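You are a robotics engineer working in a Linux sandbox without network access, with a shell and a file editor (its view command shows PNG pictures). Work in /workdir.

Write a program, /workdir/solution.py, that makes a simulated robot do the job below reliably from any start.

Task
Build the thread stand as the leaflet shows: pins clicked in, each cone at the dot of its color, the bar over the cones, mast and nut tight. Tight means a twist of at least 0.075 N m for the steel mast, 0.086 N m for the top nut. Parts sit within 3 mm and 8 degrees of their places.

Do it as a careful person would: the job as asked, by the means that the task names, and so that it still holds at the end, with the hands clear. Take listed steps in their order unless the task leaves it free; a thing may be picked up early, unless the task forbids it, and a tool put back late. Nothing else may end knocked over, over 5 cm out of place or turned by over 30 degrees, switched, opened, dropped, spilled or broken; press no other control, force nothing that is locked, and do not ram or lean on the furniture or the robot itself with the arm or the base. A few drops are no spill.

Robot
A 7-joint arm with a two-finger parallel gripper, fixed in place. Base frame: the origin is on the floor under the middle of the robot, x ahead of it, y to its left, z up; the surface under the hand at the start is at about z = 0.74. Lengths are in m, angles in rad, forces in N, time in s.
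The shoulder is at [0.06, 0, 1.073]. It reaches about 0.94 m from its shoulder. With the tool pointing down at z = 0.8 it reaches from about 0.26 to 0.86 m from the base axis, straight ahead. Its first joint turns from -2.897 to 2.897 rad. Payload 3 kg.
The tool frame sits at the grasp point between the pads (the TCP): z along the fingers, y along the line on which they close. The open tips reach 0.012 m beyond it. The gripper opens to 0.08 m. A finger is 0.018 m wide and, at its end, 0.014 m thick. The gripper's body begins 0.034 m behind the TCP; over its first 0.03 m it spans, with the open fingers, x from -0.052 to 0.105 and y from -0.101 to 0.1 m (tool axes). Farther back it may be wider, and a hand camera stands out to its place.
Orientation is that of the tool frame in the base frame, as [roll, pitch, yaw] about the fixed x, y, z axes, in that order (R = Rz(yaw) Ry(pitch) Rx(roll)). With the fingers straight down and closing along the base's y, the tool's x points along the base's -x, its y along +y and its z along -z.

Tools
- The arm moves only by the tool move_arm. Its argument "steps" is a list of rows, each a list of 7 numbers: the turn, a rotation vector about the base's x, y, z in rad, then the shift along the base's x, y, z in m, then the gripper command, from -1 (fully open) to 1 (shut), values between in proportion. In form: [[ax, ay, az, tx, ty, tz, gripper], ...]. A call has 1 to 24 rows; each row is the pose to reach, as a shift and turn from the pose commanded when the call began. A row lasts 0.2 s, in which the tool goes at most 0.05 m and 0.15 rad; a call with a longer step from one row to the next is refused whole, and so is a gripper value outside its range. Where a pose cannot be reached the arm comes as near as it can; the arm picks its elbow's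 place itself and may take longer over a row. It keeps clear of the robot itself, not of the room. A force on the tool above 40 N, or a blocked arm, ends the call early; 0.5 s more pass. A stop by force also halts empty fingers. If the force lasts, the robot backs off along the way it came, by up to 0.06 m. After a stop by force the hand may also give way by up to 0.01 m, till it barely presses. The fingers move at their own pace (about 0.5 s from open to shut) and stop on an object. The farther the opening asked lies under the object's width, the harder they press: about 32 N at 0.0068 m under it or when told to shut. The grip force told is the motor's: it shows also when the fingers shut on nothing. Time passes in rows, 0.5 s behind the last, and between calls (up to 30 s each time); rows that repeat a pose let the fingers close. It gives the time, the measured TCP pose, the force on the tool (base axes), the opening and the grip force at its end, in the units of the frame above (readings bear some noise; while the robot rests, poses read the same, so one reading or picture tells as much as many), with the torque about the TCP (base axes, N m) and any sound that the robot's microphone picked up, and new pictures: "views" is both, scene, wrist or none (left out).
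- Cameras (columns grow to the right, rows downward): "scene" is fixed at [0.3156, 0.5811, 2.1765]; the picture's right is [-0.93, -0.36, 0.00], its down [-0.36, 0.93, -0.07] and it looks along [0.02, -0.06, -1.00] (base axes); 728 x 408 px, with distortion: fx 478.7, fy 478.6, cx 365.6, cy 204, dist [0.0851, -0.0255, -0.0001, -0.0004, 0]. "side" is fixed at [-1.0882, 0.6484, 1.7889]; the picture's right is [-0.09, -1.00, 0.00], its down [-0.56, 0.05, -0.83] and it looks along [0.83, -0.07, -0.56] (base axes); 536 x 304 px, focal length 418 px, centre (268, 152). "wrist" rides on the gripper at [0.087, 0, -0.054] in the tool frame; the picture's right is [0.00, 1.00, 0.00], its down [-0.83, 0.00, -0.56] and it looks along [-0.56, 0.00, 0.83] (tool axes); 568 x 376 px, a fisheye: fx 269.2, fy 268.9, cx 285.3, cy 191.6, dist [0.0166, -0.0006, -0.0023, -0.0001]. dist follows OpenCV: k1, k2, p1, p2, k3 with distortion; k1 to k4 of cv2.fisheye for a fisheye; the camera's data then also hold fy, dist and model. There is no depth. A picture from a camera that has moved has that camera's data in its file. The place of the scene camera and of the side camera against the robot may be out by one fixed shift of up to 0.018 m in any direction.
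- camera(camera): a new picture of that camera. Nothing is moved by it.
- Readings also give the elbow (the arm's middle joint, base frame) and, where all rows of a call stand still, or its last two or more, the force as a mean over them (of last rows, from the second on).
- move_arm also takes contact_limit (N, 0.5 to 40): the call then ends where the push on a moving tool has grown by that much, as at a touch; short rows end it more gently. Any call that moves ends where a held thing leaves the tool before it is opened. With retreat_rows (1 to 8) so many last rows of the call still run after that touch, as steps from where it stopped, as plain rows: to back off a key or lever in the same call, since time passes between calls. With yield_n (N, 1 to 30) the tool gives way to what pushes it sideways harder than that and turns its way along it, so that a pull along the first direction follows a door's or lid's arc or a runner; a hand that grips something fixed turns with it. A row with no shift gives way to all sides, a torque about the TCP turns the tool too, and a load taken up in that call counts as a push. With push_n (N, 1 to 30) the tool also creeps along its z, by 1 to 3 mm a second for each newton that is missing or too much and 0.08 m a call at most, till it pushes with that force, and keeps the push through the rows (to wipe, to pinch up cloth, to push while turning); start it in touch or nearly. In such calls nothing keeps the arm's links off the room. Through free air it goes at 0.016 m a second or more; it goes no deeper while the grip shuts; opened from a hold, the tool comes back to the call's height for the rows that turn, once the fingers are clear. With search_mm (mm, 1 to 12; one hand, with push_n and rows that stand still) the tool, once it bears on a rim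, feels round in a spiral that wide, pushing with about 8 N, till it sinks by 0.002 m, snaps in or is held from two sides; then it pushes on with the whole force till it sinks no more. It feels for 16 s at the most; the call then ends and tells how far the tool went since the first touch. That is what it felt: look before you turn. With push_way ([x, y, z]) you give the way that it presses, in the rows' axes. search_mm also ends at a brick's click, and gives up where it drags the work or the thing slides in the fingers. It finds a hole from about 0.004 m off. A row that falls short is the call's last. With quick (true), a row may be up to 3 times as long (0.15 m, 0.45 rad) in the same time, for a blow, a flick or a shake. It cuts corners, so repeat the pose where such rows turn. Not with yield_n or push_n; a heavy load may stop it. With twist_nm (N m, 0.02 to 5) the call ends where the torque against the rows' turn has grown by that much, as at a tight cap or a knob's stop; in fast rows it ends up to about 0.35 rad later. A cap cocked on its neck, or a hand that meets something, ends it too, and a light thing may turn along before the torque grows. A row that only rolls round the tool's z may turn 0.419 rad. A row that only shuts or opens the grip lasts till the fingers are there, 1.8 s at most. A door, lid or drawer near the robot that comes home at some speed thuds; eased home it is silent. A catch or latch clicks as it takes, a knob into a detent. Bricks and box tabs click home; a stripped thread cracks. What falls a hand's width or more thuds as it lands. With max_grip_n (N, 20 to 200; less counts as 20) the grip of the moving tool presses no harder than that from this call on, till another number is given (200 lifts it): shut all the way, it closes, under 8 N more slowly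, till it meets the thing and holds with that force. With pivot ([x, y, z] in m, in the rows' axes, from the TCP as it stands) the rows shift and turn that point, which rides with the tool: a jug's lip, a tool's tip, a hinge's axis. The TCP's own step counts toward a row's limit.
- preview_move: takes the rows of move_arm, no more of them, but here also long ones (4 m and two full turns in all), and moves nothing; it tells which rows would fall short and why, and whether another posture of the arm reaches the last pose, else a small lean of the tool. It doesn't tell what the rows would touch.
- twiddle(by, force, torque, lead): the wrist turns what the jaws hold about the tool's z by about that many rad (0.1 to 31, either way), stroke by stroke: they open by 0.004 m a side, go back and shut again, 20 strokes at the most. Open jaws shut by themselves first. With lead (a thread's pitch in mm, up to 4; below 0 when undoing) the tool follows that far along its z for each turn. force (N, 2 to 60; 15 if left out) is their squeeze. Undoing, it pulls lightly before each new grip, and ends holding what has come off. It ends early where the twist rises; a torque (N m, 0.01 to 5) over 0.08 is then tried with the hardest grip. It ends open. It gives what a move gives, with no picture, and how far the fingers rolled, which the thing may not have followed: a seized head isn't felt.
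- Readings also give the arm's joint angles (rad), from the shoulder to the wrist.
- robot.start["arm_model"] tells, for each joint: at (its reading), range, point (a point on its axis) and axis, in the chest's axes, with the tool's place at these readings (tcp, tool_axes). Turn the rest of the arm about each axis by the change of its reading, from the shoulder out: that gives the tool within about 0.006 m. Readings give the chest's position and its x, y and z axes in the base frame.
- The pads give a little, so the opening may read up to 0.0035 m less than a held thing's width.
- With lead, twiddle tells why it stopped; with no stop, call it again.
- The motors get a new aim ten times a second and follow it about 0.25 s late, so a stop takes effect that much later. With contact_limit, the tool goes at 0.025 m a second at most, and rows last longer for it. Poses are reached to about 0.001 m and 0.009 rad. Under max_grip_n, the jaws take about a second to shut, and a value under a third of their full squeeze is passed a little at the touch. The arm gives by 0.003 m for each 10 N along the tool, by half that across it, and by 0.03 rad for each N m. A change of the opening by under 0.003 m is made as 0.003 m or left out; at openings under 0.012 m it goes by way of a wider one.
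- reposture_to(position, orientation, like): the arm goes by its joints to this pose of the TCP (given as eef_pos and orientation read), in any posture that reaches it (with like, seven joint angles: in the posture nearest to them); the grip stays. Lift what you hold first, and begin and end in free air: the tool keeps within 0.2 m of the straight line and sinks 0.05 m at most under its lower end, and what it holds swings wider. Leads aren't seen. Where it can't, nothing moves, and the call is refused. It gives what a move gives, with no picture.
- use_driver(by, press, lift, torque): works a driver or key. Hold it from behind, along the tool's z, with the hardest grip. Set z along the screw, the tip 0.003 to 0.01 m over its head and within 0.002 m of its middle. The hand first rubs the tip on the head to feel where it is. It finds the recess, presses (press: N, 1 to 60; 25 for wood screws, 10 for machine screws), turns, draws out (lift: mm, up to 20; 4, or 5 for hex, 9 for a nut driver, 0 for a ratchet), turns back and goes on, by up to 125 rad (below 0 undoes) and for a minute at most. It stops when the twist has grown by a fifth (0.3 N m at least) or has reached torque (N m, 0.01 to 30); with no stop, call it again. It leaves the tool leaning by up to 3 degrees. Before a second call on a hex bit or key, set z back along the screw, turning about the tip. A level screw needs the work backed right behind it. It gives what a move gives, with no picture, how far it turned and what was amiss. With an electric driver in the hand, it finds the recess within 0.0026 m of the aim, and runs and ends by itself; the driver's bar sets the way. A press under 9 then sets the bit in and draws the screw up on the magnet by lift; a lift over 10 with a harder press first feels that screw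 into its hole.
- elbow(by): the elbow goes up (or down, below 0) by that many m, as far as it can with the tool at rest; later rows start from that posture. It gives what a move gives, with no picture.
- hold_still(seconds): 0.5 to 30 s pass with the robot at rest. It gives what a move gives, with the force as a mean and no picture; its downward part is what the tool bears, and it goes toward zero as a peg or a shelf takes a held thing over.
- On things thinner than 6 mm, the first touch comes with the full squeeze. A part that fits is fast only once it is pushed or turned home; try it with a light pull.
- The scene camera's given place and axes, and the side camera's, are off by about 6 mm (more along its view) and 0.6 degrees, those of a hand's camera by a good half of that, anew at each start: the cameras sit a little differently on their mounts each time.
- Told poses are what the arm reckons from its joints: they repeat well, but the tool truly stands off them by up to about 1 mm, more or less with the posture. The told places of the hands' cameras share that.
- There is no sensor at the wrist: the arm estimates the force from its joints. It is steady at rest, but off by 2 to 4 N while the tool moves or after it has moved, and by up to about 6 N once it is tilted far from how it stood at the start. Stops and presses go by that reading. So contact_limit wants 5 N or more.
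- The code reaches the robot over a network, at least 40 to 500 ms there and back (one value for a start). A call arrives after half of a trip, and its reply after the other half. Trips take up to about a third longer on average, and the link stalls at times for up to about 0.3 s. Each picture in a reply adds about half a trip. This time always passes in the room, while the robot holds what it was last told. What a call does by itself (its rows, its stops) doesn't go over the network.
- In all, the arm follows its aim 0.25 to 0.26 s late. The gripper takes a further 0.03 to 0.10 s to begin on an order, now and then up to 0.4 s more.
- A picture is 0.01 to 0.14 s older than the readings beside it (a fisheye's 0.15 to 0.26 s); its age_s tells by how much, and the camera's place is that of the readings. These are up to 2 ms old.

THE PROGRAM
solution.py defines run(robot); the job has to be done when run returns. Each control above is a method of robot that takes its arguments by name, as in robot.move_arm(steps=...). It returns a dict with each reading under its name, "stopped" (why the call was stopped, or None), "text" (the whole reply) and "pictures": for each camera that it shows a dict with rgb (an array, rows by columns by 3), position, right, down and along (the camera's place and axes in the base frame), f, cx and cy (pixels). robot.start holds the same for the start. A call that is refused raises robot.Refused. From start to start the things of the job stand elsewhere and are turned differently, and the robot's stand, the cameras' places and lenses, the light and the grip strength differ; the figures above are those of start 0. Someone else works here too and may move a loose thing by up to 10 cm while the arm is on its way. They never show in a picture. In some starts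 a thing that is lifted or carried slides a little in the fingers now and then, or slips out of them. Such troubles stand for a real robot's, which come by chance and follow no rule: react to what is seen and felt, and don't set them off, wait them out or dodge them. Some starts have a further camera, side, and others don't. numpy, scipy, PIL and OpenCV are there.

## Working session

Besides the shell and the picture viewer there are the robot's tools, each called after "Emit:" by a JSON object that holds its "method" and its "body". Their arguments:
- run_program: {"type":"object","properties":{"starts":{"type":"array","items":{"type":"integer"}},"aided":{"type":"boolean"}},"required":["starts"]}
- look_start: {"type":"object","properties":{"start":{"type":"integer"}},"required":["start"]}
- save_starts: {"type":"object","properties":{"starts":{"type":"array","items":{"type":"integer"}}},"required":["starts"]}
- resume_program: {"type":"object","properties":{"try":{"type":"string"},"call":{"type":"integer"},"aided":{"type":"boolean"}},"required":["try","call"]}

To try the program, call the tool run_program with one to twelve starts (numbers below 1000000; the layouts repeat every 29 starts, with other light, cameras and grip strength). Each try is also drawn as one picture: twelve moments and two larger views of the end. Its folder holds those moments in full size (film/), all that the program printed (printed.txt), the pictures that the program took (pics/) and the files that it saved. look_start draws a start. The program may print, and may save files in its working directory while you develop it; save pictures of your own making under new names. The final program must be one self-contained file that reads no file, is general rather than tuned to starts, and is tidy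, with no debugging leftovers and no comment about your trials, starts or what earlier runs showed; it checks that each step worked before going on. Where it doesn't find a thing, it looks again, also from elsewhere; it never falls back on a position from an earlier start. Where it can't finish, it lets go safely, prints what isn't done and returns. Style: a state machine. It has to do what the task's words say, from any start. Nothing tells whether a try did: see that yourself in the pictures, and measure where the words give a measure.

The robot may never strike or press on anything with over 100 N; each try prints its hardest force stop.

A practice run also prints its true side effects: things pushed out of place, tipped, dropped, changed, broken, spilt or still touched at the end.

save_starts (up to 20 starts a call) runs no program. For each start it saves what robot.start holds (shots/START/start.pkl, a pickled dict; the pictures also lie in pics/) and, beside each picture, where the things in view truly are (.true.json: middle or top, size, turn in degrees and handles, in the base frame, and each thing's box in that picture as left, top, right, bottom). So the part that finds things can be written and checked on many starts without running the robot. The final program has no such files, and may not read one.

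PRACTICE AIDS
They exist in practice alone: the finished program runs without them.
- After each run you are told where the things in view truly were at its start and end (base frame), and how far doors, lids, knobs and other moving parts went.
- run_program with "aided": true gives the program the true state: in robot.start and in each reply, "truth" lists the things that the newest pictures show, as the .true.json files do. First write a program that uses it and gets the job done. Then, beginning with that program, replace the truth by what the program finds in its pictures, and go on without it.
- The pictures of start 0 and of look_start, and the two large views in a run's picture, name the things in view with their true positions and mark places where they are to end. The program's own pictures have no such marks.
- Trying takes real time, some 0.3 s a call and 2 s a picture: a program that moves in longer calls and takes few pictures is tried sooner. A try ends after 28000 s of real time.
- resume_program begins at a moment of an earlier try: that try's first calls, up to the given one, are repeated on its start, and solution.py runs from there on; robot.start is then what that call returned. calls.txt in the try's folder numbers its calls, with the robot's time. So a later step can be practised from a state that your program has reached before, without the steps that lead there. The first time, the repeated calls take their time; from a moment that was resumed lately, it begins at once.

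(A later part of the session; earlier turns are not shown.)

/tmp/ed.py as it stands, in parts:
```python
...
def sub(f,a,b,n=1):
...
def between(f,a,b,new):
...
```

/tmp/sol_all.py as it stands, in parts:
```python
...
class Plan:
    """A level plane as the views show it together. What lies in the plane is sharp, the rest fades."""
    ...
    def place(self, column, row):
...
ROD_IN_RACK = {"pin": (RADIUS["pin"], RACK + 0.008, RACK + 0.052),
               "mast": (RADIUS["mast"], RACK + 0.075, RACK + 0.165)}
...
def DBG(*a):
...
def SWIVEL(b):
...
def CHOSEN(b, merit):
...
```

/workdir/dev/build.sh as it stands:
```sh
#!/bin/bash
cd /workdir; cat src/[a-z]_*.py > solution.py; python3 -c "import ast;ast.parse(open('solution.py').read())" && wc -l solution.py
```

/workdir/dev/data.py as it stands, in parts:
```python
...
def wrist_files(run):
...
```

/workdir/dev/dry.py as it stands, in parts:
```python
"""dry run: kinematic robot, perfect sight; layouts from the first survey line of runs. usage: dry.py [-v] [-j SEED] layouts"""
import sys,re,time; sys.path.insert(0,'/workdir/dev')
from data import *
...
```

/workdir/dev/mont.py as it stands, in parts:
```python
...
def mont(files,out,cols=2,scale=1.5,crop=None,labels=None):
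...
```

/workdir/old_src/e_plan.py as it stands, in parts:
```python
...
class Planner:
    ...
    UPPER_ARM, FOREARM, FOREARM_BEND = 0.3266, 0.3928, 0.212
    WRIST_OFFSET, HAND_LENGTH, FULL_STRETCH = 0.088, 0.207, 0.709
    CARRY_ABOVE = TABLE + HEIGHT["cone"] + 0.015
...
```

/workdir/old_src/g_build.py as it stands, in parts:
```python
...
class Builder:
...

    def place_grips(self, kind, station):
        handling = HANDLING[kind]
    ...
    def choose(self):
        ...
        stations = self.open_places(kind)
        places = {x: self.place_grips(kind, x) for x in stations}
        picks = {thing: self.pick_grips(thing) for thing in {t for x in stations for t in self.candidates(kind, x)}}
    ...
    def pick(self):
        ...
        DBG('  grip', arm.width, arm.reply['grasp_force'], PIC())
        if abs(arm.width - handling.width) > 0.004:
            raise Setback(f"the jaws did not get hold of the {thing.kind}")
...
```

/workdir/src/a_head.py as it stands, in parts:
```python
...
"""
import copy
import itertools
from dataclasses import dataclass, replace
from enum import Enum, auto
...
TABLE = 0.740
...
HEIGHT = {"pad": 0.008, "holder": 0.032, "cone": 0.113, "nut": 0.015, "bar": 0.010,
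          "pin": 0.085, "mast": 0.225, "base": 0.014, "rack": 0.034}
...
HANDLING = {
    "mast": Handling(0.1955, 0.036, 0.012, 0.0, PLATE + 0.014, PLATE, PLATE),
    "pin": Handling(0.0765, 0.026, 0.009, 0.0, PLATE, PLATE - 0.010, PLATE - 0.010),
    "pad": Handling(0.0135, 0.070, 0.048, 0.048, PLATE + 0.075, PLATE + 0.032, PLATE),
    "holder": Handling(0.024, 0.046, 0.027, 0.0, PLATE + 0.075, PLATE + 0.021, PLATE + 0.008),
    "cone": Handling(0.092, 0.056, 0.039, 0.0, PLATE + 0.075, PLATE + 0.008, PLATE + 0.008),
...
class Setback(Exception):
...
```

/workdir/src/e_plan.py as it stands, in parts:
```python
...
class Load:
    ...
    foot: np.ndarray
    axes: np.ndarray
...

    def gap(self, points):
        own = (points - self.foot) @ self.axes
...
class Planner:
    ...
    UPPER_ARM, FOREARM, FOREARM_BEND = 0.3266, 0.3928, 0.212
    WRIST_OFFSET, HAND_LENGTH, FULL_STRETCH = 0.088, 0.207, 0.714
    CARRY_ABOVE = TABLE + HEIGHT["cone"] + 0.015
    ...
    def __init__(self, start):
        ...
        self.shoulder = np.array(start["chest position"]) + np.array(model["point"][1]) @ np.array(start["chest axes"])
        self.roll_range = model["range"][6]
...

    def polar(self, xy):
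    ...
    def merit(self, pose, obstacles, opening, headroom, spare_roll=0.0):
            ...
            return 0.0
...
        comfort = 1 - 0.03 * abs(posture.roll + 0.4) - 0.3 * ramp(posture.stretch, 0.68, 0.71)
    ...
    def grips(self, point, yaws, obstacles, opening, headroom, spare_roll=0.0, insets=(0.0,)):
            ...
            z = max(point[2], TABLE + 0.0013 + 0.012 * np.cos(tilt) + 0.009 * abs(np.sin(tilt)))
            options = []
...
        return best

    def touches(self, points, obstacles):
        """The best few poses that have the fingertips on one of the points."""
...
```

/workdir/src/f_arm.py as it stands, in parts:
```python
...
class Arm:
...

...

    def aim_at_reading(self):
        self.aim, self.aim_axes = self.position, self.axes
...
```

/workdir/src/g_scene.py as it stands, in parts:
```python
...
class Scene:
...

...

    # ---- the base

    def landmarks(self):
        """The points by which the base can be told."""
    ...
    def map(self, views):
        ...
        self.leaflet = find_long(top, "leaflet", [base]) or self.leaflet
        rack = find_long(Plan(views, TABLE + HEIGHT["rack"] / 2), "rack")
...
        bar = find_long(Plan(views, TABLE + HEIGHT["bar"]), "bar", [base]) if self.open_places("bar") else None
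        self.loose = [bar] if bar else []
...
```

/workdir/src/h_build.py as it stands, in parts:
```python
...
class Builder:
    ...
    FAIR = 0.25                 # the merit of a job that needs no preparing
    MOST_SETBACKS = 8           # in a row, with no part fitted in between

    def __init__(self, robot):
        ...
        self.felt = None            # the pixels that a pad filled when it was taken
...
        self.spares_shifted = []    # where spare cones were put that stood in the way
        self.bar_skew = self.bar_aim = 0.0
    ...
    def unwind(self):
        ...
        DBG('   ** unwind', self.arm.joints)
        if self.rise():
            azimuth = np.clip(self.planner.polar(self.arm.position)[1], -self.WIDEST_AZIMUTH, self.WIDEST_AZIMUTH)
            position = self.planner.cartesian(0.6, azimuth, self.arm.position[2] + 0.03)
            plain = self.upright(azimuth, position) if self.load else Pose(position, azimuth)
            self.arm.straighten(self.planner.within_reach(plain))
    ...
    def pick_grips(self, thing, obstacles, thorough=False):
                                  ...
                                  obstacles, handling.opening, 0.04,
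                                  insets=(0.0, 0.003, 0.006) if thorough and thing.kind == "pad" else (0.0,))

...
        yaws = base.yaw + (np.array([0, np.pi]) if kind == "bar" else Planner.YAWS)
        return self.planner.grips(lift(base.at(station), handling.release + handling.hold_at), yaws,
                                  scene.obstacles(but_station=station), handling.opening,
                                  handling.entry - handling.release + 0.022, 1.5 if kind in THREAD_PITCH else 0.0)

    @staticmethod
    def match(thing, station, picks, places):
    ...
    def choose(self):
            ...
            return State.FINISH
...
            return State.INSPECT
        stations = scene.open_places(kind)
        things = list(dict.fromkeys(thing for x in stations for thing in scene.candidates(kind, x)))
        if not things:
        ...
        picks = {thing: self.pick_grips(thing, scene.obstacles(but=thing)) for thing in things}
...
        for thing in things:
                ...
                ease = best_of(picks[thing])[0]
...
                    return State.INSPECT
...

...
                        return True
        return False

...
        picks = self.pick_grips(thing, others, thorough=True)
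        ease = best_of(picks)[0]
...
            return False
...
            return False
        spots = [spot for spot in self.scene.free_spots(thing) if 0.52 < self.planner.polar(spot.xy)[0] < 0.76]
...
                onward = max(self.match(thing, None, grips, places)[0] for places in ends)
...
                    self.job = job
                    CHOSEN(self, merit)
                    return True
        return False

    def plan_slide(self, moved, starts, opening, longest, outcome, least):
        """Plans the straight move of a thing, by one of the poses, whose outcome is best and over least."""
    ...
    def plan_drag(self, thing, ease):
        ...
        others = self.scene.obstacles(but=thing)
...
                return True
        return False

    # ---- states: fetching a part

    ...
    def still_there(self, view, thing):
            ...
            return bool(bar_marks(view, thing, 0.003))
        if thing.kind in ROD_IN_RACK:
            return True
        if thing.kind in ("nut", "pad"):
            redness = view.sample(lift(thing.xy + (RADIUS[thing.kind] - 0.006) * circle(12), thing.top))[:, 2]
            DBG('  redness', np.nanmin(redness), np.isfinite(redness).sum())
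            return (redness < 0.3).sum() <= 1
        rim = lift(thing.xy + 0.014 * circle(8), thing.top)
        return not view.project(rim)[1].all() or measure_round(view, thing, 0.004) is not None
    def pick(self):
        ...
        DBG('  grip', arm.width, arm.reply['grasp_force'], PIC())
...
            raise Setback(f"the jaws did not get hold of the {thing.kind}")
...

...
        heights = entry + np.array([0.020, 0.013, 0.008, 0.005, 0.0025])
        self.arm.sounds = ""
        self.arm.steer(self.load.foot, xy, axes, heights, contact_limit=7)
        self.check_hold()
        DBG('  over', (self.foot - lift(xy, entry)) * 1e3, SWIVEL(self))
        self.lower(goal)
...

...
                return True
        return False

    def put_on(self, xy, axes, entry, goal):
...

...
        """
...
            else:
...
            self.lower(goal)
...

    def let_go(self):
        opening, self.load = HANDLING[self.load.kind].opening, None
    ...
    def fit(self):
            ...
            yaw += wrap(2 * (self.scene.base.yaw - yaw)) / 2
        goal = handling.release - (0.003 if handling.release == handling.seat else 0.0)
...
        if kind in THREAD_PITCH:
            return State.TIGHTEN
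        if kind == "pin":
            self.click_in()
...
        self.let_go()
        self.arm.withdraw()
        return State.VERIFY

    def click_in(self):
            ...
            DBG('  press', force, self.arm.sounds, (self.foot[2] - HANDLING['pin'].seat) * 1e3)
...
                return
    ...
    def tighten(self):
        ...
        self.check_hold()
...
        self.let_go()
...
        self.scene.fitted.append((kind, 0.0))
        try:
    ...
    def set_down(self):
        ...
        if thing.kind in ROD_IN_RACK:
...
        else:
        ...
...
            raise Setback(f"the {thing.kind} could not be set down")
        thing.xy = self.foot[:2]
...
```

```bash
cd /workdir && cat > /tmp/e5.py <<'EOF'
import sys; sys.path.insert(0,'/workdir/dev')
from ed import *
H='h_build.py'; G='g_scene.py'; E='e_plan.py'; A='a_head.py'; F='f_arm.py'
sub(A,'import itertools\n','import copy\nimport itertools\n')
sub(E,'0.088, 0.207, 0.709','0.088, 0.207, 0.714')
sub(E,'''    axes: np.ndarray

    def gap(self, points):''','''    axes: np.ndarray
    retries: int = 0

    def gap(self, points):''')
sub(E,'''        self.roll_range = model["range"][6]
''','''        self.roll_range = model["range"][6]
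        self.daring = 0.0           # how much of its margin the hand gives up, where there is no other way
''')
sub(E,'''        gap, posture = self.clearance(pose, obstacles, opening), self.posture(pose)''','''        gap, posture = self.clearance(pose, obstacles, opening) + self.daring, self.posture(pose)''')
between(E,'''            poses = [Pose(lift(point[:2] - inset''','''        return best

    def touches''','''            options = []
            for inset, yaw in itertools.product(insets, yaws):
                pose = Pose(lift(point[:2] - inset * np.sign(tilt) * heading(yaw), z), yaw, tilt)
                options.append(((1 - 50 * inset) * self.merit(pose, obstacles, opening, headroom, spare_roll), pose))
            best.append(best_of(options))
''')
sub(H,'insets=(0.0, 0.005, 0.01) if','insets=(0.0, 0.003, 0.006) if')
sub(G,'''        self.rack = find_long(Plan(views, TABLE + HEIGHT["rack"] / 2), "rack") or self.rack
''','''        rack = find_long(Plan(views, TABLE + HEIGHT["rack"] / 2), "rack")
        if rack and not (self.rack and np.abs(self.rack.own(rack.at(np.array([-0.1, 0.1])))[:, 1]).max() < 0.008
                         and np.linalg.norm(rack.xy - self.rack.xy) < 0.01):
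            self.rack = rack
''')
sub(G,'''    # ---- the base

''','''    def ahead(self, kind):
        """The scene as it will be when the turn of this kind of part comes."""
        earlier, scene = ORDER[:ORDER.index(kind)], copy.copy(self)
        scene.fitted = self.fitted + [(step, x) for step in earlier for x in self.open_places(step)]
        scene.loose = [thing for thing in self.loose if thing.kind not in earlier or not self.wanted(thing)]
        return scene

    # ---- the base

''')
sub(H,'''        self.spares_shifted = [] ''','''        self.foreseen = []          # parts for which it is settled whether they can wait where they are
        self.spares_shifted = [] ''')
sub(H,'MOST_SETBACKS = 7 ','MOST_SETBACKS = 8 ')
between(H,'    def place_grips(self, kind, station):','    @staticmethod','''    def place_grips(self, kind, station, scene):
        handling, base = HANDLING[kind], scene.base
        yaws = base.yaw + (np.array([0, np.pi]) if kind == "bar" else Planner.YAWS)
        return self.planner.grips(lift(base.at(station), handling.release + handling.hold_at), yaws,
                                  scene.obstacles(but_station=station), handling.opening,
                                  handling.entry - handling.release + 0.022, 1.5 if kind in THREAD_PITCH else 0.0)

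''')
sub(H,'''        stations = scene.open_places(kind)
        things = list(''','''        self.planner.daring = 0.001 * np.clip(self.setbacks - 1, 0, 5)
        if self.plan_ahead():
            return State.INSPECT
        stations = scene.open_places(kind)
        things = list(''')
sub(H,'places = {x: self.place_grips(kind, x) for x in stations}','places = {x: self.place_grips(kind, x, scene) for x in stations}')
sub(H,'''                ends = [places[x] for x in stations if (thing, x) in jobs]
                if picks[thing] and self.plan_relay(thing, ends, merit):''','''                if picks[thing] and self.plan_relay(thing, scene, merit):''')
between(H,'    def plan_relay(self','    def plan_slide(','''    def plan_ahead(self):
        """Plans to move a part while that is still easy, if the growing stand would bar the way to it."""
        for thing in self.scene.loose:
            if thing.kind in SIGHT_HEIGHT and thing not in self.foreseen and self.scene.wanted(thing):
                self.foreseen.append(thing)
                if thing.kind != self.scene.step:
                    then = self.scene.ahead(thing.kind)
                    ease = best_of(self.pick_grips(thing, then.obstacles(but=thing)))[0]
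                    DBG('  ahead', thing.kind, thing.xy, ease) if ease < 0.5 else None
                    if ease < 0.3 and self.plan_relay(thing, then, ease + 0.1):
                        return True
        return False

    def plan_relay(self, thing, then, to_beat):
        """Plans to set the thing down at a spot where it is easier to take in the scene as it is then."""
        kind, others, later = thing.kind, self.scene.obstacles(but=thing), then.obstacles(but=thing)
        picks = self.pick_grips(thing, others, thorough=True)
        ease = best_of(picks)[0]
        if kind == "bar" or ease < to_beat + 0.1:
            return False
        ends = [self.place_grips(kind, x, then) for x in then.open_places(kind) if thing in then.candidates(kind, x)]
        if max(best_of(places)[0] for places in ends) < to_beat + 0.2:
            return False
        spots = [spot for spot in self.scene.free_spots(thing) if 0.52 < self.planner.polar(spot.xy)[0] < 0.76]
        for spot in spots[:120:3]:
            merit, job = self.match(thing, None, picks, self.pick_grips(spot, others))
            if merit > 0.5 * ease:
                grips = self.pick_grips(spot, later)
                onward = max(self.match(thing, None, grips, places)[0] for places in ends)
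                if onward > max(to_beat + 0.1, self.FAIR) and best_of(grips)[0] > 0.6:
                    self.job = job
                    CHOSEN(self, merit)
                    return True
        return False

''')
between(H,'''        points = thing.xy + (0.008 * circle(6)''','''    # ---- states: fetching''','''        for reach in (0.008, 0.016) if thing.kind == "pad" else (0.0,):
            starts = self.planner.touches(lift(thing.xy + reach * circle(8 if reach else 1), thing.top), others)
            if self.plan_slide(thing, starts, DRAG_OPENING, 0.12,
                               lambda spot: best_of(self.pick_grips(spot, others))[0], ease + 0.2):
                return True
        return False

''')
between(H,'    def put_on(self','    def let_go','''    def approach(self, xy, axes, entry, goal):
        """Lowers the load at xy, well aimed by the time it gets to the entry, on to the goal or till it bears."""
        heights = entry + np.array([0.020, 0.013, 0.008, 0.005, 0.0025])
        self.arm.sounds = ""
        self.arm.steer(self.load.foot, xy, axes, heights, contact_limit=7)
        self.check_hold()
        DBG('  over', (self.foot - lift(xy, entry)) * 1e3, SWIVEL(self))
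        self.lower(goal)
        DBG('  lowered', (self.foot - lift(xy, entry)) * 1e3, self.arm.sounds)

    def tap_round(self, xy):
        """Taps the load down at places round xy till it sinks. A pin with play would follow a rubbing search."""
        landed = self.foot[2]
        for offset in np.r_[0.002 * circle(6), 0.004 * circle(12)]:
            self.arm.shift(landed + 0.006 - self.foot[2], step=0.005)
            self.arm.steer(self.load.foot, xy + offset, self.arm.axes, [landed + 0.003], contact_limit=7)
            self.lower(landed - 0.007)
            DBG('  search tap', offset * 1e3, (self.foot - lift(xy, landed)) * 1e3)
            if self.foot[2] < landed - 0.004:
                return True
        return False

    def put_on(self, xy, axes, entry, goal):
        """Lowers the load onto the pin or into the hole at xy, and feels for it if need be. Did it go in?

        A part that has slid down in the fingers bears too early, so the height alone doesn't tell.
        """
        self.approach(xy, axes, entry, goal)
        found = self.foot[2] < entry - 0.0025 or self.arm.clicked()
        if not found and self.load.kind != "pad":
            if self.load.kind in ("holder", "cone"):
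                found = self.tap_round(xy)
            else:
                self.press(8, 3, search_mm=6 if self.load.retries else 4)
                found = "sank" in (self.arm.reply["stopped"] or "") or self.arm.clicked()
                DBG('  search', (self.foot - lift(xy, entry)) * 1e3, self.arm.sounds, (self.arm.reply['stopped'] or '')[17:50])
            self.lower(goal)
        return found or self.foot[2] < entry - 0.0025

''')
between(H,'''        self.arm.sounds = ""
        self.put_on(self.scene.base''','''        self.let_go()
        self.arm.withdraw()
        return State.VERIFY''','''        goal = handling.release - (0.003 if handling.release == handling.seat else 0.0)
        if not self.put_on(self.scene.base.at(self.job.station), self.upright(yaw, place.position).axes, handling.entry, goal):
            raise Setback(f"the {kind} did not find its place")
        if kind in THREAD_PITCH:
            return State.TIGHTEN
        if kind == "pin":
            self.click_in()
        elif kind != "pad" and self.foot[2] > (handling.entry + handling.release) / 2:
            raise Setback(f"the {kind} got stuck on its way down")
''')
sub(H,'''            if "snap" in self.arm.sounds or "click" in self.arm.sounds:''','''            if self.arm.clicked():''')
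sub(F,'''    def aim_at_reading(self):''','''    def clicked(self):
        return "snap" in self.sounds or "click" in self.sounds

    def aim_at_reading(self):''')
between(H,'''        height = self.foot[2] - HANDLING[kind].seat
''','''        self.scene.fitted.append((kind, 0.0))''','''        DBG('  quarter', (self.foot[2] - HANDLING[kind].seat) * 1e3, arm.reply['stopped'])
        self.let_go()
        z = HANDLING[kind].seat + THREAD_LENGTH + HANDLING[kind].hold_at
        arm.steer(np.zeros(3), self.scene.base.xy, pointing(arm.pose.yaw), [z] * 3)
''')
between(H,'''        self.put_on(xy, rest.axes, entry, thing.foot - 0.0005)''','''            raise Setback(f"the {thing.kind} could not be set down")''','''        if thing.kind in ROD_IN_RACK:
            stands = self.put_on(xy, rest.axes, entry, thing.foot - 0.0005) and self.foot[2] < entry - 0.005
        else:
            self.approach(xy, rest.axes, entry, TABLE - 0.0005)
            stands = self.foot[2] < TABLE + 0.02
        if not stands:
''')
sub(H,'''            self.rise()
            return State.SET_DOWN
''','''            self.rise()
            self.load.retries += 1
            return State.CARRY if self.job.station is not None and self.load.retries % 2 else State.SET_DOWN
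''')
sub(H,'''        if abs(arm.width - handling.width) > 0.004:''','''        if abs(arm.width - handling.width) > 0.004 or arm.reply["grasp_force"] < 0.8:''')
EOF
python3 /tmp/e5.py && dev/build.sh && grep -n "^@dataclass" -A1 src/c_find.py && (timeout 560 python3 dev/dry.py -v -k pad 0 > /tmp/d0.txt 2>&1 & timeout 560 python3 dev/dry.py -v 13 > /tmp/d13.txt 2>&1 & wait); for f in 0 13; do cut -c1-140 /tmp/d$f.txt | tail -26; done
```

```text
2054 solution.py
4:@dataclass(eq=False)
5-class Thing:
0 robot 669s cpu 81s least merit 0.17 >>> The stand is built.
     == pad 0.055 from [0.11 0.49] r 0.50 tilt -4 merit 0.59 rel 16 -> -54 
     == pad -0.125 from [0.38 0.53] r 0.62 tilt -16 merit 0.80 rel 12 -> 26 
     == pad 0.125 from [-0.07  0.64] r 0.65 tilt 0 merit 0.87 rel 18 -> -36 
     == pad None from [0.18 0.84] r 0.85 tilt -40 merit 0.17 rel 133 -> 99 [0.04 0.73]
     == pad -0.055 from [0.04 0.73] r 0.73 tilt -4 merit 0.47 rel 59 -> 113 
     == holder -0.055 from [0.53 0.39] r 0.61 tilt -30 merit 0.38 rel 10 -> 33 
     == holder 0.055 from [0.05 0.54] r 0.54 tilt -4 merit 0.63 rel 29 -> -54 
     == holder -0.125 from [0.2  0.41] r 0.44 tilt -8 merit 0.90 rel -31 -> 26 
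     == holder 0.125 from [0.38 0.24] r 0.40 tilt -12 merit 0.70 rel 43 -> 54 
     == cone -0.055 from [0.54 0.29] r 0.56 tilt -16 merit 0.79 rel 69 -> 23 
     == cone 0.055 from [0.43 0.17] r 0.41 tilt -16 merit 0.77 rel 86 -> -44 
     == cone -0.125 from [0.56 0.15] r 0.52 tilt 0 merit 0.92 rel -6 -> 26 
     == cone 0.125 from [0.71 0.39] r 0.76 tilt 4 merit 0.91 rel 19 -> 54 
     == bar 0.0 from [0.2 0.3] r 0.33 tilt -20 merit 0.87 rel 63 -> 79 
     == nut 0.0 from [0.33 0.16] r 0.31 tilt -16 merit 0.63 rel 39 -> 29 
13 robot 989s cpu 142s least merit 0.31 >>> The stand is built.
     == holder None from [0.67 0.46] r 0.76 tilt 4 merit 0.95 rel 8 -> 5 [0.59 0.53]
     == holder None from [0.78 0.35] r 0.80 tilt 4 merit 0.46 rel 9 -> 13 [0.58 0.27]
     == mast 0.0 from [0.27 0.76] r 0.79 tilt 4 merit 0.81 rel 15 -> 18 
     == pin -0.055 from [0.3  0.72] r 0.76 tilt -16 merit 0.72 rel 89 -> 43 
     == pin 0.055 from [0.39 0.63] r 0.71 tilt 16 merit 0.72 rel 68 -> 53 
     == pin -0.125 from [0.33 0.69] r 0.74 tilt 0 merit 0.95 rel 62 -> 37 
     == pin 0.125 from [0.36 0.66] r 0.72 tilt 8 merit 0.88 rel 15 -> -31 
     == pad -0.055 from [0.32 0.48] r 0.54 tilt -8 merit 0.71 rel 29 -> 133 
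     == pad 0.055 from [0.23 0.55] r 0.58 tilt 12 merit 0.63 rel 67 -> 53 
     == pad -0.125 from [0.51 0.75] r 0.88 tilt -35 merit 0.31 rel 171 -> 47 
     == pad 0.125 from [0.18 0.63] r 0.64 tilt 8 merit 0.79 rel 21 -> -31 
     == holder -0.055 from [0.58 0.27] r 0.59 tilt -8 merit 0.61 rel 33 -> 133 
     == holder -0.125 from [0.59 0.53] r 0.75 tilt 0 merit 0.74 rel -45 -> 47 
     == holder 0.125 from [0.34 0.36] r 0.45 tilt 12 merit 0.77 rel 98 -> -31 
     == cone None from [0.58 0.14] r 0.54 tilt 0 merit -0.84 rel 24 -> 22 [0.56 0.17]
     == holder None from [0.62 0.1 ] r 0.57 tilt 0 merit 0.60 rel -10 -> -1 [0.63 0.11]
     == holder 0.055 from [0.63 0.11] r 0.58 tilt 4 merit 0.34 rel -11 -> 63 
     == cone -0.055 from [0.7  0.19] r 0.67 tilt -16 merit 0.72 rel 84 -> 43 
     == cone 0.055 from [0.56 0.17] r 0.52 tilt -16 merit 0.78 rel 32 -> -27 
     == cone -0.125 from [0.78 0.14] r 0.73 tilt 0 merit 0.89 rel 79 -> 47 
     == cone 0.125 from [0.75 0.26] r 0.74 tilt 0 merit 0.91 rel 10 -> -31 
     == bar 0.0 from [0.48 0.32] r 0.53 tilt -8 merit 0.52 rel -91 -> 98 
     == nut 0.0 from [0.42 0.24] r 0.44 tilt -8 merit 0.78 rel 36 -> 28 
```

```bash
cd /workdir
dev/build.sh
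```

```text
2054 solution.py
```

Emit:
{"method": "run_program", "body": {"starts": [0,2,11,13,5]}}

```text
start 0: the program ran to its end; ended at 1561 s after 570 calls; force stops 0; side effects: none; picture: runs/031_start0/film.png
truly, at the start (base frame, m): thread stand base middle [0.347, 0.417, 0.754], turned -45.0 degrees; felt pad middle [-0.074, 0.639, 0.744], turned -48.0 degrees; cone holder middle [0.05, 0.542, 0.756], turned 140.0 degrees; yellow thread cone middle [0.559, 0.147, 0.796], turned 98.0 degrees; felt pad middle [0.181, 0.844, 0.744], turned 111.0 degrees; cone holder middle [0.204, 0.412, 0.756], turned 162.0 degrees; green thread cone middle [0.536, 0.288, 0.796], turned 7.0 degrees; felt pad middle [0.383, 0.526, 0.744], turned -90.0 degrees; cone holder middle [0.526, 0.39, 0.756], turned 87.0 degrees; red thread cone middle [0.434, 0.167, 0.796], turned -24.0 degrees; felt pad middle [0.114, 0.495, 0.744], turned 24.0 degrees; cone holder middle [0.384, 0.24, 0.756], turned 45.0 degrees; blue thread cone middle [0.707, 0.393, 0.796], turned 124.0 degrees; thread guide bar middle [0.197, 0.297, 0.745], turned 128.0 degrees; spool pin middle [0.218, 0.592, 0.788], turned -60.0 degrees; spool pin middle [0.197, 0.628, 0.788], turned -60.0 degrees
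truly, at the end (base frame, m): thread stand base middle [0.346, 0.417, 0.754], turned -45.0 degrees; felt pad middle [0.435, 0.329, 0.758], turned -162.0 degrees; cone holder middle [0.385, 0.378, 0.778], turned 16.0 degrees; yellow thread cone middle [0.258, 0.506, 0.818], turned -178.0 degrees; felt pad middle [0.308, 0.456, 0.758], turned 109.0 degrees; cone holder middle [0.258, 0.506, 0.778], turned -143.0 degrees; green thread cone middle [0.307, 0.456, 0.818], turned -8.0 degrees; felt pad middle [0.258, 0.505, 0.758], turned -31.0 degrees; cone holder middle [0.307, 0.456, 0.778], turned 132.0 degrees; red thread cone middle [0.384, 0.378, 0.818], turned -129.0 degrees; felt pad middle [0.385, 0.378, 0.758], turned -82.0 degrees; cone holder middle [0.435, 0.329, 0.778], turned 59.0 degrees; blue thread cone middle [0.434, 0.329, 0.818], turned 170.0 degrees; thread guide bar middle [0.346, 0.417, 0.964], turned 132.0 degrees; spool pin middle [0.385, 0.378, 0.787], turned -174.0 degrees; steel mast middle [0.346, 0.417, 0.866], turned -93.0 degrees
inspect: the pad is no longer where it was
The stand is built.

start 2: the program ran to its end; ended at 1636 s after 608 calls; force stops 0; side effects: none; picture: runs/031_start2/film.png
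truly, at the start (base frame, m): thread stand base middle [0.547, 0.353, 0.754], turned -47.0 degrees; felt pad middle [0.243, 0.536, 0.744], turned -106.0 degrees; cone holder middle [0.558, 0.554, 0.756], turned -161.0 degrees; yellow thread cone middle [0.812, 0.039, 0.796], turned -148.0 degrees; felt pad middle [0.142, 0.591, 0.744], turned -143.0 degrees; cone holder middle [0.659, 0.39, 0.756], turned 114.0 degrees; green thread cone middle [0.72, 0.112, 0.796], turned -44.0 degrees; felt pad middle [0.284, 0.416, 0.744], turned 58.0 degrees; cone holder middle [0.35, 0.276, 0.756], turned 118.0 degrees; red thread cone middle [0.661, 0.061, 0.796], turned -32.0 degrees; felt pad middle [0.213, 0.706, 0.744], turned -158.0 degrees; cone holder middle [0.874, 0.271, 0.756], turned 75.0 degrees; blue thread cone middle [0.758, 0.196, 0.796], turned -95.0 degrees; thread guide bar middle [0.469, 0.272, 0.745], turned -50.0 degrees; spool pin middle [0.513, 0.632, 0.788], turned -37.0 degrees; spool pin middle [0.48, 0.658, 0.788], turned -37.0 degrees
truly, at the end (base frame, m): thread stand base middle [0.546, 0.353, 0.754], turned -47.0 degrees; felt pad middle [0.631, 0.261, 0.758], turned 105.0 degrees; cone holder middle [0.509, 0.394, 0.778], turned -157.0 degrees; yellow thread cone middle [0.462, 0.446, 0.818], turned -115.0 degrees; felt pad middle [0.461, 0.445, 0.758], turned -162.0 degrees; cone holder middle [0.631, 0.261, 0.778], turned 116.0 degrees; green thread cone middle [0.508, 0.393, 0.818], turned 18.0 degrees; felt pad middle [0.509, 0.393, 0.758], turned 130.0 degrees; cone holder middle [0.461, 0.445, 0.778], turned 121.0 degrees; red thread cone middle [0.582, 0.314, 0.818], turned -140.0 degrees; felt pad middle [0.583, 0.312, 0.758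], turned -166.0 degrees; cone holder middle [0.583, 0.313, 0.778], turned 108.0 degrees; blue thread cone middle [0.632, 0.261, 0.818], turned -102.0 degrees; thread guide bar middle [0.546, 0.354, 0.964], turned 131.0 degrees; spool pin middle [0.509, 0.394, 0.787], turned 94.0 degrees; spool pin middle [0.583, 0.313, 0.787], turned -86.0 degrees
The stand is built.

start 11: the program ran to its end; ended at 1542 s after 553 calls; force stops 0; side effects: none; picture: runs/031_start11/film.png
truly, at the start (base frame, m): thread stand base middle [0.558, 0.408, 0.754], turned -47.0 degrees; felt pad middle [0.195, 0.49, 0.744], turned -52.0 degrees; cone holder middle [0.548, 0.696, 0.756], turned -13.0 degrees; yellow thread cone middle [0.79, 0.116, 0.796], turned 69.0 degrees; felt pad middle [0.206, 0.658, 0.744], turned -27.0 degrees; cone holder middle [0.329, 0.444, 0.756], turned 136.0 degrees; green thread cone middle [0.71, 0.243, 0.796], turned -46.0 degrees; felt pad middle [0.465, 0.776, 0.744], turned 102.0 degrees; cone holder middle [0.595, 0.229, 0.756], turned -121.0 degrees; red thread cone middle [0.655, 0.145, 0.796], turned -84.0 degrees; felt pad middle [0.324, 0.559, 0.744], turned -50.0 degrees; cone holder middle [0.532, 0.58, 0.756], turned -103.0 degrees; blue thread cone middle [0.792, 0.283, 0.796], turned -94.0 degrees; thread guide bar middle [0.442, 0.305, 0.745], turned -44.0 degrees; spool pin middle [0.418, 0.604, 0.788], turned -42.0 degrees; spool pin middle [0.387, 0.632, 0.788], turned -42.0 degrees
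truly, at the end (base frame, m): thread stand base middle [0.557, 0.409, 0.754], turned -47.0 degrees; felt pad middle [0.519, 0.449, 0.758], turned 10.0 degrees; cone holder middle [0.643, 0.318, 0.778], turned -90.0 degrees; yellow thread cone middle [0.472, 0.501, 0.818], turned 92.0 degrees; felt pad middle [0.643, 0.318, 0.758], turned -94.0 degrees; cone holder middle [0.472, 0.501, 0.778], turned 120.0 degrees; green thread cone middle [0.52, 0.449, 0.818], turned -33.0 degrees; felt pad middle [0.472, 0.5, 0.758], turned -15.0 degrees; cone holder middle [0.595, 0.369, 0.778], turned -28.0 degrees; red thread cone middle [0.595, 0.368, 0.818], turned 179.0 degrees; felt pad middle [0.594, 0.37, 0.758], turned -10.0 degrees; cone holder middle [0.52, 0.449, 0.778], turned -140.0 degrees; blue thread cone middle [0.643, 0.317, 0.818], turned 9.0 degrees; thread guide bar middle [0.557, 0.409, 0.964], turned -44.0 degrees; spool pin middle [0.642, 0.318, 0.787], turned -131.0 degrees; spool pin middle [0.472, 0.501, 0.787], turned -86.0 degrees
pick: the holder is no longer where it was
The stand is built.

start 13: the program ran to its end; ended at 840 s after 245 calls; force stops 0; side effects: none; picture: runs/031_start13/film.png
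truly, at the start (base frame, m): thread stand base middle [0.576, 0.402, 0.754], turned -44.0 degrees; felt pad middle [0.319, 0.477, 0.744], turned 67.0 degrees; cone holder middle [0.667, 0.463, 0.756], turned -33.0 degrees; yellow thread cone middle [0.78, 0.138, 0.796], turned -43.0 degrees; felt pad middle [0.231, 0.555, 0.744], turned 19.0 degrees; cone holder middle [0.783, 0.346, 0.756], turned 143.0 degrees; green thread cone middle [0.701, 0.186, 0.796], turned -57.0 degrees; felt pad middle [0.183, 0.632, 0.744], turned -148.0 degrees; cone holder middle [0.624, 0.102, 0.756], turned -38.0 degrees; red thread cone middle [0.578, 0.144, 0.796], turned -43.0 degrees; felt pad middle [0.51, 0.75, 0.744], turned 75.0 degrees; cone holder middle [0.337, 0.357, 0.756], turned -131.0 degrees; blue thread cone middle [0.754, 0.257, 0.796], turned -36.0 degrees; thread guide bar middle [0.484, 0.315, 0.745], turned -53.0 degrees; spool pin middle [0.392, 0.628, 0.788], turned -46.0 degrees; spool pin middle [0.363, 0.659, 0.788], turned -46.0 degrees
truly, at the end (base frame, m): thread stand base middle [0.576, 0.402, 0.754], turned -44.0 degrees; felt pad middle [0.319, 0.477, 0.744], turned 67.0 degrees; cone holder middle [0.586, 0.533, 0.756], turned -39.0 degrees; yellow thread cone middle [0.78, 0.138, 0.796], turned -43.0 degrees; felt pad middle [0.231, 0.555, 0.744], turned 19.0 degrees; cone holder middle [0.584, 0.266, 0.756], turned 147.0 degrees; green thread cone middle [0.701, 0.186, 0.796], turned -57.0 degrees; felt pad middle [0.183, 0.632, 0.744], turned -148.0 degrees; cone holder middle [0.624, 0.102, 0.756], turned -38.0 degrees; red thread cone middle [0.578, 0.144, 0.796], turned -43.0 degrees; felt pad middle [0.51, 0.75, 0.744], turned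 75.0 degrees; cone holder middle [0.337, 0.357, 0.756], turned -131.0 degrees; blue thread cone middle [0.754, 0.257, 0.796], turned -36.0 degrees; thread guide bar middle [0.484, 0.315, 0.745], turned -53.0 degrees; spool pin middle [0.392, 0.628, 0.788], turned -46.0 degrees; spool pin middle [0.363, 0.659, 0.788], turned -46.0 degrees
carry: the mast slipped out of the fingers
choose: no mast is to be seen
choose: no mast is to be seen
choose: no mast is to be seen
choose: no mast is to be seen
choose: no mast is to be seen
choose: no mast is to be seen
choose: no mast is to be seen
choose: no mast is to be seen
Not done: 1 x mast, 4 x pin, 4 x pad, 4 x holder, 4 x cone, 1 x bar, 1 x nut

start 5: the program ran to its end; ended at 1148 s after 338 calls; force stops 0; side effects: none; picture: runs/031_start5/film.png
truly, at the start (base frame, m): thread stand base middle [0.347, 0.488, 0.754], turned -45.0 degrees; felt pad middle [-0.058, 0.769, 0.744], turned 58.0 degrees; cone holder middle [0.386, 0.581, 0.756], turned 28.0 degrees; yellow thread cone middle [0.659, 0.161, 0.796], turned 62.0 degrees; felt pad middle [0.014, 0.561, 0.744], turned 149.0 degrees; cone holder middle [0.468, 0.512, 0.756], turned -118.0 degrees; green thread cone middle [0.552, 0.306, 0.796], turned 2.0 degrees; felt pad middle [0.282, 0.789, 0.744], turned 96.0 degrees; cone holder middle [0.381, 0.327, 0.756], turned 90.0 degrees; red thread cone middle [0.444, 0.232, 0.796], turned -180.0 degrees; felt pad middle [0.067, 0.673, 0.744], turned -12.0 degrees; cone holder middle [0.413, 0.641, 0.756], turned 119.0 degrees; blue thread cone middle [0.601, 0.428, 0.796], turned 11.0 degrees; thread guide bar middle [0.198, 0.438, 0.745], turned -35.0 degrees; spool pin middle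 [0.249, 0.689, 0.788], turned -40.0 degrees; spool pin middle [0.216, 0.716, 0.788], turned -40.0 degrees
truly, at the end (base frame, m): thread stand base middle [0.346, 0.488, 0.754], turned -45.0 degrees; felt pad middle [-0.058, 0.769, 0.744], turned 58.0 degrees; cone holder middle [0.386, 0.581, 0.756], turned 28.0 degrees; yellow thread cone middle [0.659, 0.161, 0.796], turned 62.0 degrees; felt pad middle [0.014, 0.561, 0.744], turned 149.0 degrees; cone holder middle [0.468, 0.512, 0.756], turned -118.0 degrees; green thread cone middle [0.552, 0.306, 0.796], turned 2.0 degrees; felt pad middle [0.282, 0.789, 0.744], turned 96.0 degrees; cone holder middle [0.381, 0.327, 0.756], turned 90.0 degrees; red thread cone middle [0.444, 0.232, 0.796], turned -180.0 degrees; felt pad middle [0.067, 0.673, 0.744], turned -12.0 degrees; cone holder middle [0.413, 0.641, 0.756], turned 119.0 degrees; blue thread cone middle [0.601, 0.428, 0.796], turned 11.0 degrees; thread guide bar middle [0.198, 0.438, 0.745], turned -35.0 degrees; spool pin middle [0.351, 0.535, 0.759], turned 51.0 degrees; spool pin middle [0.308, 0.527, 0.787], turned 75.0 degrees
carry: the pin slipped out of the fingers
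choose: no pin is to be seen
choose: no pin is to be seen
choose: no pin is to be seen
choose: no pin is to be seen
choose: no pin is to be seen
choose: no pin is to be seen
choose: no pin is to be seen
choose: no pin is to be seen
choose: no pin is to be seen
Not done: 1 x pin, 4 x pad, 4 x holder, 4 x cone, 1 x bar, 1 x nut
```

```bash
cd /workdir; sed -n '/== mast/,/unwound/p' runs/031_start13/debug.txt | cut -c1-150 | head -14; grep -B12 -A3 "slipped" runs/031_start5/debug.txt | cut -c1-150; grep -B8 -A2 "slipped" runs/019_start3/debug.txt | cut -c1-150 | head -20; python3 dev/brief.py 031_start0 031_start2 031_start11 | cut -c1-110
```

```text
== mast 0.0 from [0.27 0.76] r 0.78 tilt 4 merit 0.81 rel 15 -> 18 
  rod 0.73
  seen [-0.65  0.23]
  there True c69/p30
  at [ 0.58 -0.25 -0.4 ] swivel -5
  grip 0.012 38.9 c75/p31
   !! 77 move_arm thud stopped in row 20: the held thing left the tool; the commanded pose is now the measured one
>>> c78/p31 carry: the mast slipped out of the fingers
   ** unwind [ 0.81  0.31 -0.01  1.69  0.03  1.07 -0.34]
   ** unwound [ 0.83  0.12 -0.02  1.72  0.    1.31  0.  ]
  twiddle 0.9514 19.373 None None
  twiddle 0.9509 3.927 None the twist at the wrist rose to the torque asked for
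  base 8 [ 0.18 -0.02  0.03]
  rod stands 0.6803
  done c56/p26 259.6 
== pin -0.055 from [0.25 0.69] r 0.71 tilt -30 merit 0.72 rel -115 -> 10 
  rod 0.68
  seen [-0.12 -1.37]
  there True c61/p29
  at [-0.47  0.67 -0.1 ] swivel -22
  grip 0.0088 34.9 c67/p30
   !! 70 move_arm thud stopped in row 7: the held thing left the tool; the commanded pose is now the measured one
>>> c71/p31 carry: the pin slipped out of the fingers
   ** unwind [ 0.69  0.69  0.57  1.27 -0.13  1.76  0.45]
   ** unwound [ 1.07  0.12  0.07  1.71 -0.01  1.31  0.01]
survey c92/p48 base(0.347,0.487,-45) rack(0.188,0.739,320) leaf(0.537,0.613,310) bar(0.197,0.437,146) pin(0.152,0.769,320) pin(0.184,0.742,320) pin(0.
--- 031_start0
pad -0.125 from [0.38 0.53] r 0.62 tilt -16 merit 0.80 rel 12 -> 26
   >>> c190/p65 inspect: the pad is no longer where it was
   ** unwind [ 0.99  0.79  0.06  1.54 -0.1   1.08 -0.12]
pad None from [0.18 0.84] r 0.85 tilt -40 merit 0.16 rel 133 -> 99 [0.04 0.73]
nut 0.0 from [0.33 0.16] r 0.31 tilt -16 merit 0.63 rel 39 -> 29
   done c567/p178 1557.7 skew -3.0
   >>> c570/p178 The stand is built.
--- 031_start2
pin -0.055 from [0.51 0.63] r 0.78 tilt -16 merit 0.69 rel -104 -> 
   search [ 1.32  2.01 -5.8 ]   it sank and bears again, or is h
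cone None from [0.85 0.15] r 0.81 tilt -25 merit -0.33 rel 129 -> 131 [0.83 0.13]
holder None from [0.87 0.27] r 0.86 tilt -25 merit 0.24 rel 172 -> -127 [0.73 0.34]
bar None from [0.47 0.27] r 0.49 tilt -8 merit -0.77 rel -4 -> -6 [0.43 0.27]
   touch [-0.26  0.24  0.06] [0.1, 0.6, 0.8] stopped in row 7: the force on the tool changed by as much as was
   dragged [ 0.54 -0.36 -0.14] None [3.6, 0.1, 4.3] c520/p151
   ** unwind [ 0.42  0.37  0.18  2.43 -0.12  0.5   0.19]
nut 0.0 from [0.55 0.11] r 0.50 tilt -4 merit 0.88 rel 28 -> 27
   >>> c608/p183 The stand is built.
--- 031_start11
pin 0.055 from [0.35 0.66] r 0.72 tilt -30 merit 0.74 rel 74 -> -22
   search [-2.8  -0.37 -5.78]   it sank and bears again, or is h
holder -0.125 from [0.55 0.69] r 0.85 tilt -30 merit 0.65 rel 165 -
   there False c318/p99
   >>> c318/p99 pick: the holder is no longer where it was
   ** unwind [ 0.86  1.2   0.16  1.04 -0.58  0.44 -2.49]
nut 0.0 from [0.58 0.12] r 0.53 tilt -4 merit 0.86 rel 17 -> 24
   search [ 0.4  1.6 -3.7]   it sank and bears again, or is h
   done c550/p171 1537.9 skew 2.6
   >>> c553/p171 The stand is built.
```

```bash
cd /workdir && sed -n 73,80p runs/031_start13/calls.txt; sed -n 65,72p runs/031_start5/calls.txt; python3 - <<'EOF'
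import sys; sys.path.insert(0,'/workdir/dev')
from data import *
A=wrist_files('031_start13'); B=wrist_files('031_start5')
mont([A[i] for i in (34,35,42)]+[B[i] for i in (34,35,42)],'/workdir/v/a.png',3,0.85,labels='13:34 35 42 5:34 35 42'.split())
EOF
```

```text
73 217.6 s move_arm
74 219.1 s move_arm
75 220.0 s move_arm
76 222.2 s move_arm
77 226.8 s move_arm
78 228.5 s move_arm
79 230.0 s move_arm
80 232.9 s move_arm
65 286.6 s move_arm
66 288.4 s move_arm
67 289.3 s move_arm
68 291.4 s move_arm
69 296.4 s move_arm
70 298.4 s move_arm
71 300.1 s move_arm
72 301.6 s move_arm
```

View /workdir/v/a.png

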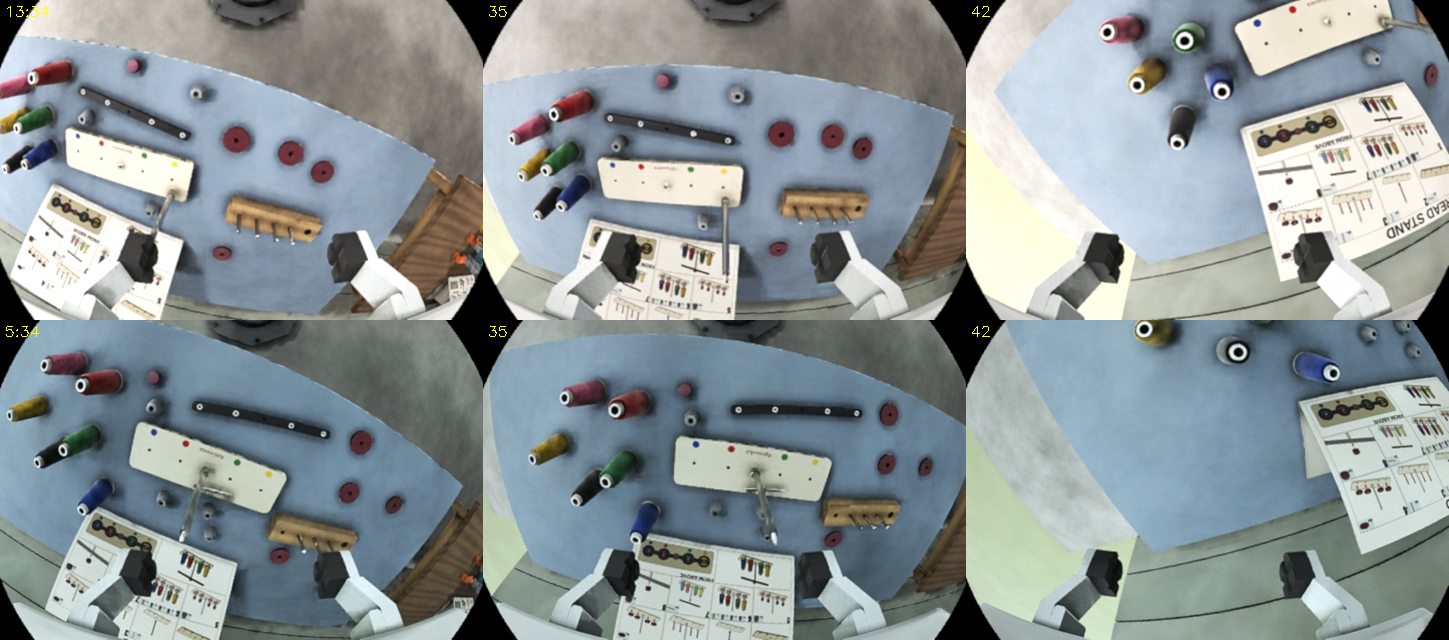

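```bash
cd /workdir
cat runs/031_start{0,2,11}/debug.txt | awk '/^==/{k=$2} /arrive/{a=1;next} a&&/base [0-9]/{c[k" "$2]++; a=0} END{for(x in c) print x, c[x]}' | sort | tr '\n' ';'; echo; sed -n '/^def likeness/,$p' src/c_find.py
```

```text
bar 2 2;bar 3 1;cone 2 4;cone 4 8;holder 1 1;holder 2 5;holder 3 5;holder 4 1;mast 8 3;nut 4 3;pad 1 2;pad 2 4;pad 3 5;pad 4 1;pin 2 1;pin 3 5;pin 5 1;pin 6 4;pin 7 1;
def likeness(kind, ring):
    """Above 0 where a round part of this kind shows. ring(r) gives the colours round each place."""
    centre = ring(0.0)[0]
    if kind == "cone":
        tube, yarn = ring(0.009)[..., 0], ring(0.015)[..., 0]
        dimmest = np.sort(tube, 0)[1]
        return np.minimum.reduce([dimmest - centre[..., 0] - 0.6, dimmest + 0.15,
                                  tube.mean(0) - yarn.mean(0) - 0.2])
    if kind == "holder":
        rim, around = ring(0.008), ring(0.034)
        grey = rim.mean(0)
        table = np.sort(around[..., 1], 0)[2]
        return np.minimum.reduce([rim[..., 0].min(0) - centre[..., 0] - 0.4, grey[..., 0] + 0.9,
                                  10 * (grey[..., 1] - 0.06), 10 * (0.45 - grey[..., 1]),
                                  10 * (0.3 - np.abs(grey[..., 2])), 10 * (0.14 - table)])
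    if kind == "pad":
        felt, around = ring(0.019), ring(0.036)[..., 2]
        return np.minimum(felt[..., 2].min(0) - np.maximum(np.sort(around, 0)[-2], 0.1) - 0.2,
                          felt[..., 0].mean(0) - centre[..., 0] - 0.1)
    cap, around = ring(0.007), ring(0.025)[..., 2]
    return np.minimum(cap[..., 2].min(0) - np.maximum(np.sort(around, 0)[-2], 0.1) - 0.15,
                      centre[..., 0] - cap[..., 0].mean(0) + 0.3)


def sightings(view, kind, near=None, reach=0.4, foot=TABLE):
    """Places where one view shows a round part of this kind, the likeliest first."""
    cell, z = 0.002, foot + SIGHT_HEIGHT[kind]
    near = view.position[:2] if near is None else near
    steps = np.arange(-reach - 0.04, reach + 0.04, cell)
    places = np.dstack(np.meshgrid(steps, steps)) + near
    colours = view.sample(lift(places, z))

    def ring(radius):
        shifts = np.round(circle(8) * radius / cell).astype(int) if radius else [(0, 0)]
        return np.array([np.roll(colours, (-dy, -dx), (0, 1)) for dx, dy in shifts])

    score = np.nan_to_num(likeness(kind, ring), nan=-1.0)
    score[np.abs(places - near).max(-1) > reach] = -1.0
    count, labels = cv2.connectedComponents((score > 0).astype(np.uint8))
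    found = []
    for label in range(1, count):
        weights = score[labels == label]
        found.append((weights.max(), weights @ places[labels == label] / weights.sum()))
    return [xy for _, xy in sorted(found, key=lambda item: -item[0])]


def faces(view, points):
    """Whether the view looks steeply enough at the points, and has them all in the picture."""
    offset = points - view.position
    steep = np.linalg.norm(offset[..., :2], axis=-1) < -1.1 * offset[..., 2]
    return bool(np.all(steep & view.project(points)[1]))


def ramp(values, low, high):
    return np.clip((values - low) / (high - low), 0.0, 1.0)


def material(kind, colours):
    """From 0 to 1: how much the colours are those of the plate, the leaflet, the rack or the bar."""
    light, warmth, redness = np.moveaxis(colours, -1, 0)
    if kind == "rack":
        return (ramp(warmth, 0.4, 0.55) * ramp(warmth, 1.25, 1.1) * ramp(redness, 0.6, 0.5)
                * ramp(light, -0.8, -0.6))
    if kind == "bar":
        return ramp(light, -0.25, -0.6) * ramp(np.abs(redness), 0.45, 0.3) * ramp(warmth, -0.1, 0.05)
    return ramp(light, 0.0, 0.2) * ramp(warmth, 0.06, 0.16) * ramp(warmth, 0.7, 0.55)


def table_outline(plan):
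    """The corners of as much of the table top as the plan shows."""
    bare = (plan.seen & (np.abs(plan.colours[..., 1:]).max(-1) < 0.1)).astype(np.uint8)
    _, labels, stats, _ = cv2.connectedComponentsWithStats(cv2.morphologyEx(bare, cv2.MORPH_OPEN, np.ones((7, 7))))
    cells = np.argwhere(labels == 1 + stats[1:, cv2.CC_STAT_AREA].argmax())[:, ::-1]
    return cv2.convexHull((plan.corner + plan.cell * cells).astype(np.float32))


def stencils(kind, along, across):
    """Two sets of weights over a thing's own plane: on it, and on the bare table round it."""
    if kind == "leaflet":
        half_length, half_width = LEAFLET_SIZE[0] / 2, 0.012
        across = across - half_width
    else:
        half_length, half_width = np.array(SIZE[kind]) / 2
    past_end, past_side = np.abs(along) - half_length, np.abs(across) - half_width
    gap = 0.010 if kind == "rack" else 0.002
    inside = (past_end < 0) & (past_side < 0)
    ends = (past_end > gap) & (past_end < gap + 0.014) & (past_side < 0)
    sides = (past_side > gap) & (past_side < gap + 0.014) & (past_end < 0)
    if kind == "leaflet":
        sides &= across < 0
    return inside / inside.sum(), 0.35 * ends / ends.sum() + 0.65 * sides / sides.sum()


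def find_long(plan, kind, avoid=(), least=0.25):
    """The best fit of a thing's outline in a plan, or None."""
    shrink = 2
    cell = plan.cell * shrink
    stuff = material(kind, plan.colours)
    bare = ramp(np.abs(plan.colours[..., 1]), 0.25, 0.1) * (1 - stuff) * plan.seen
    for thing in avoid:
        length, width = np.array(SIZE[thing.kind]) / 2 + 0.012
        corners = thing.at(length * np.array([1, 1, -1, -1]), width * np.array([1, -1, -1, 1]))
        cv2.fillConvexPoly(stuff, np.round((corners - plan.corner) / plan.cell).astype(np.int32), 0.0)
    maps = [cv2.blur(image.astype(np.float32), (3, 3))[::shrink, ::shrink] for image in (stuff, bare)]
    half = int((0.24 if kind == "leaflet" else SIZE[kind][0] / 2 + 0.04) / cell)
    grid = np.dstack(np.meshgrid(*[np.arange(-half, half + 1) * cell] * 2))
    best, found = least, None
    for yaw in np.radians(np.arange(0, 360 if kind == "leaflet" else 180, 2)):
        weights = stencils(kind, *np.moveaxis(grid @ turn2(yaw), -1, 0))
        on, off = (cv2.filter2D(image, -1, kernel.astype(np.float32), borderType=cv2.BORDER_CONSTANT)
                   for image, kernel in zip(maps, weights))
        _, score, _, (column, row) = cv2.minMaxLoc(on * on * off)
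        if score > best:
            best, found = score, Thing(kind, plan.place(column * shrink, row * shrink), yaw)
    return found
```

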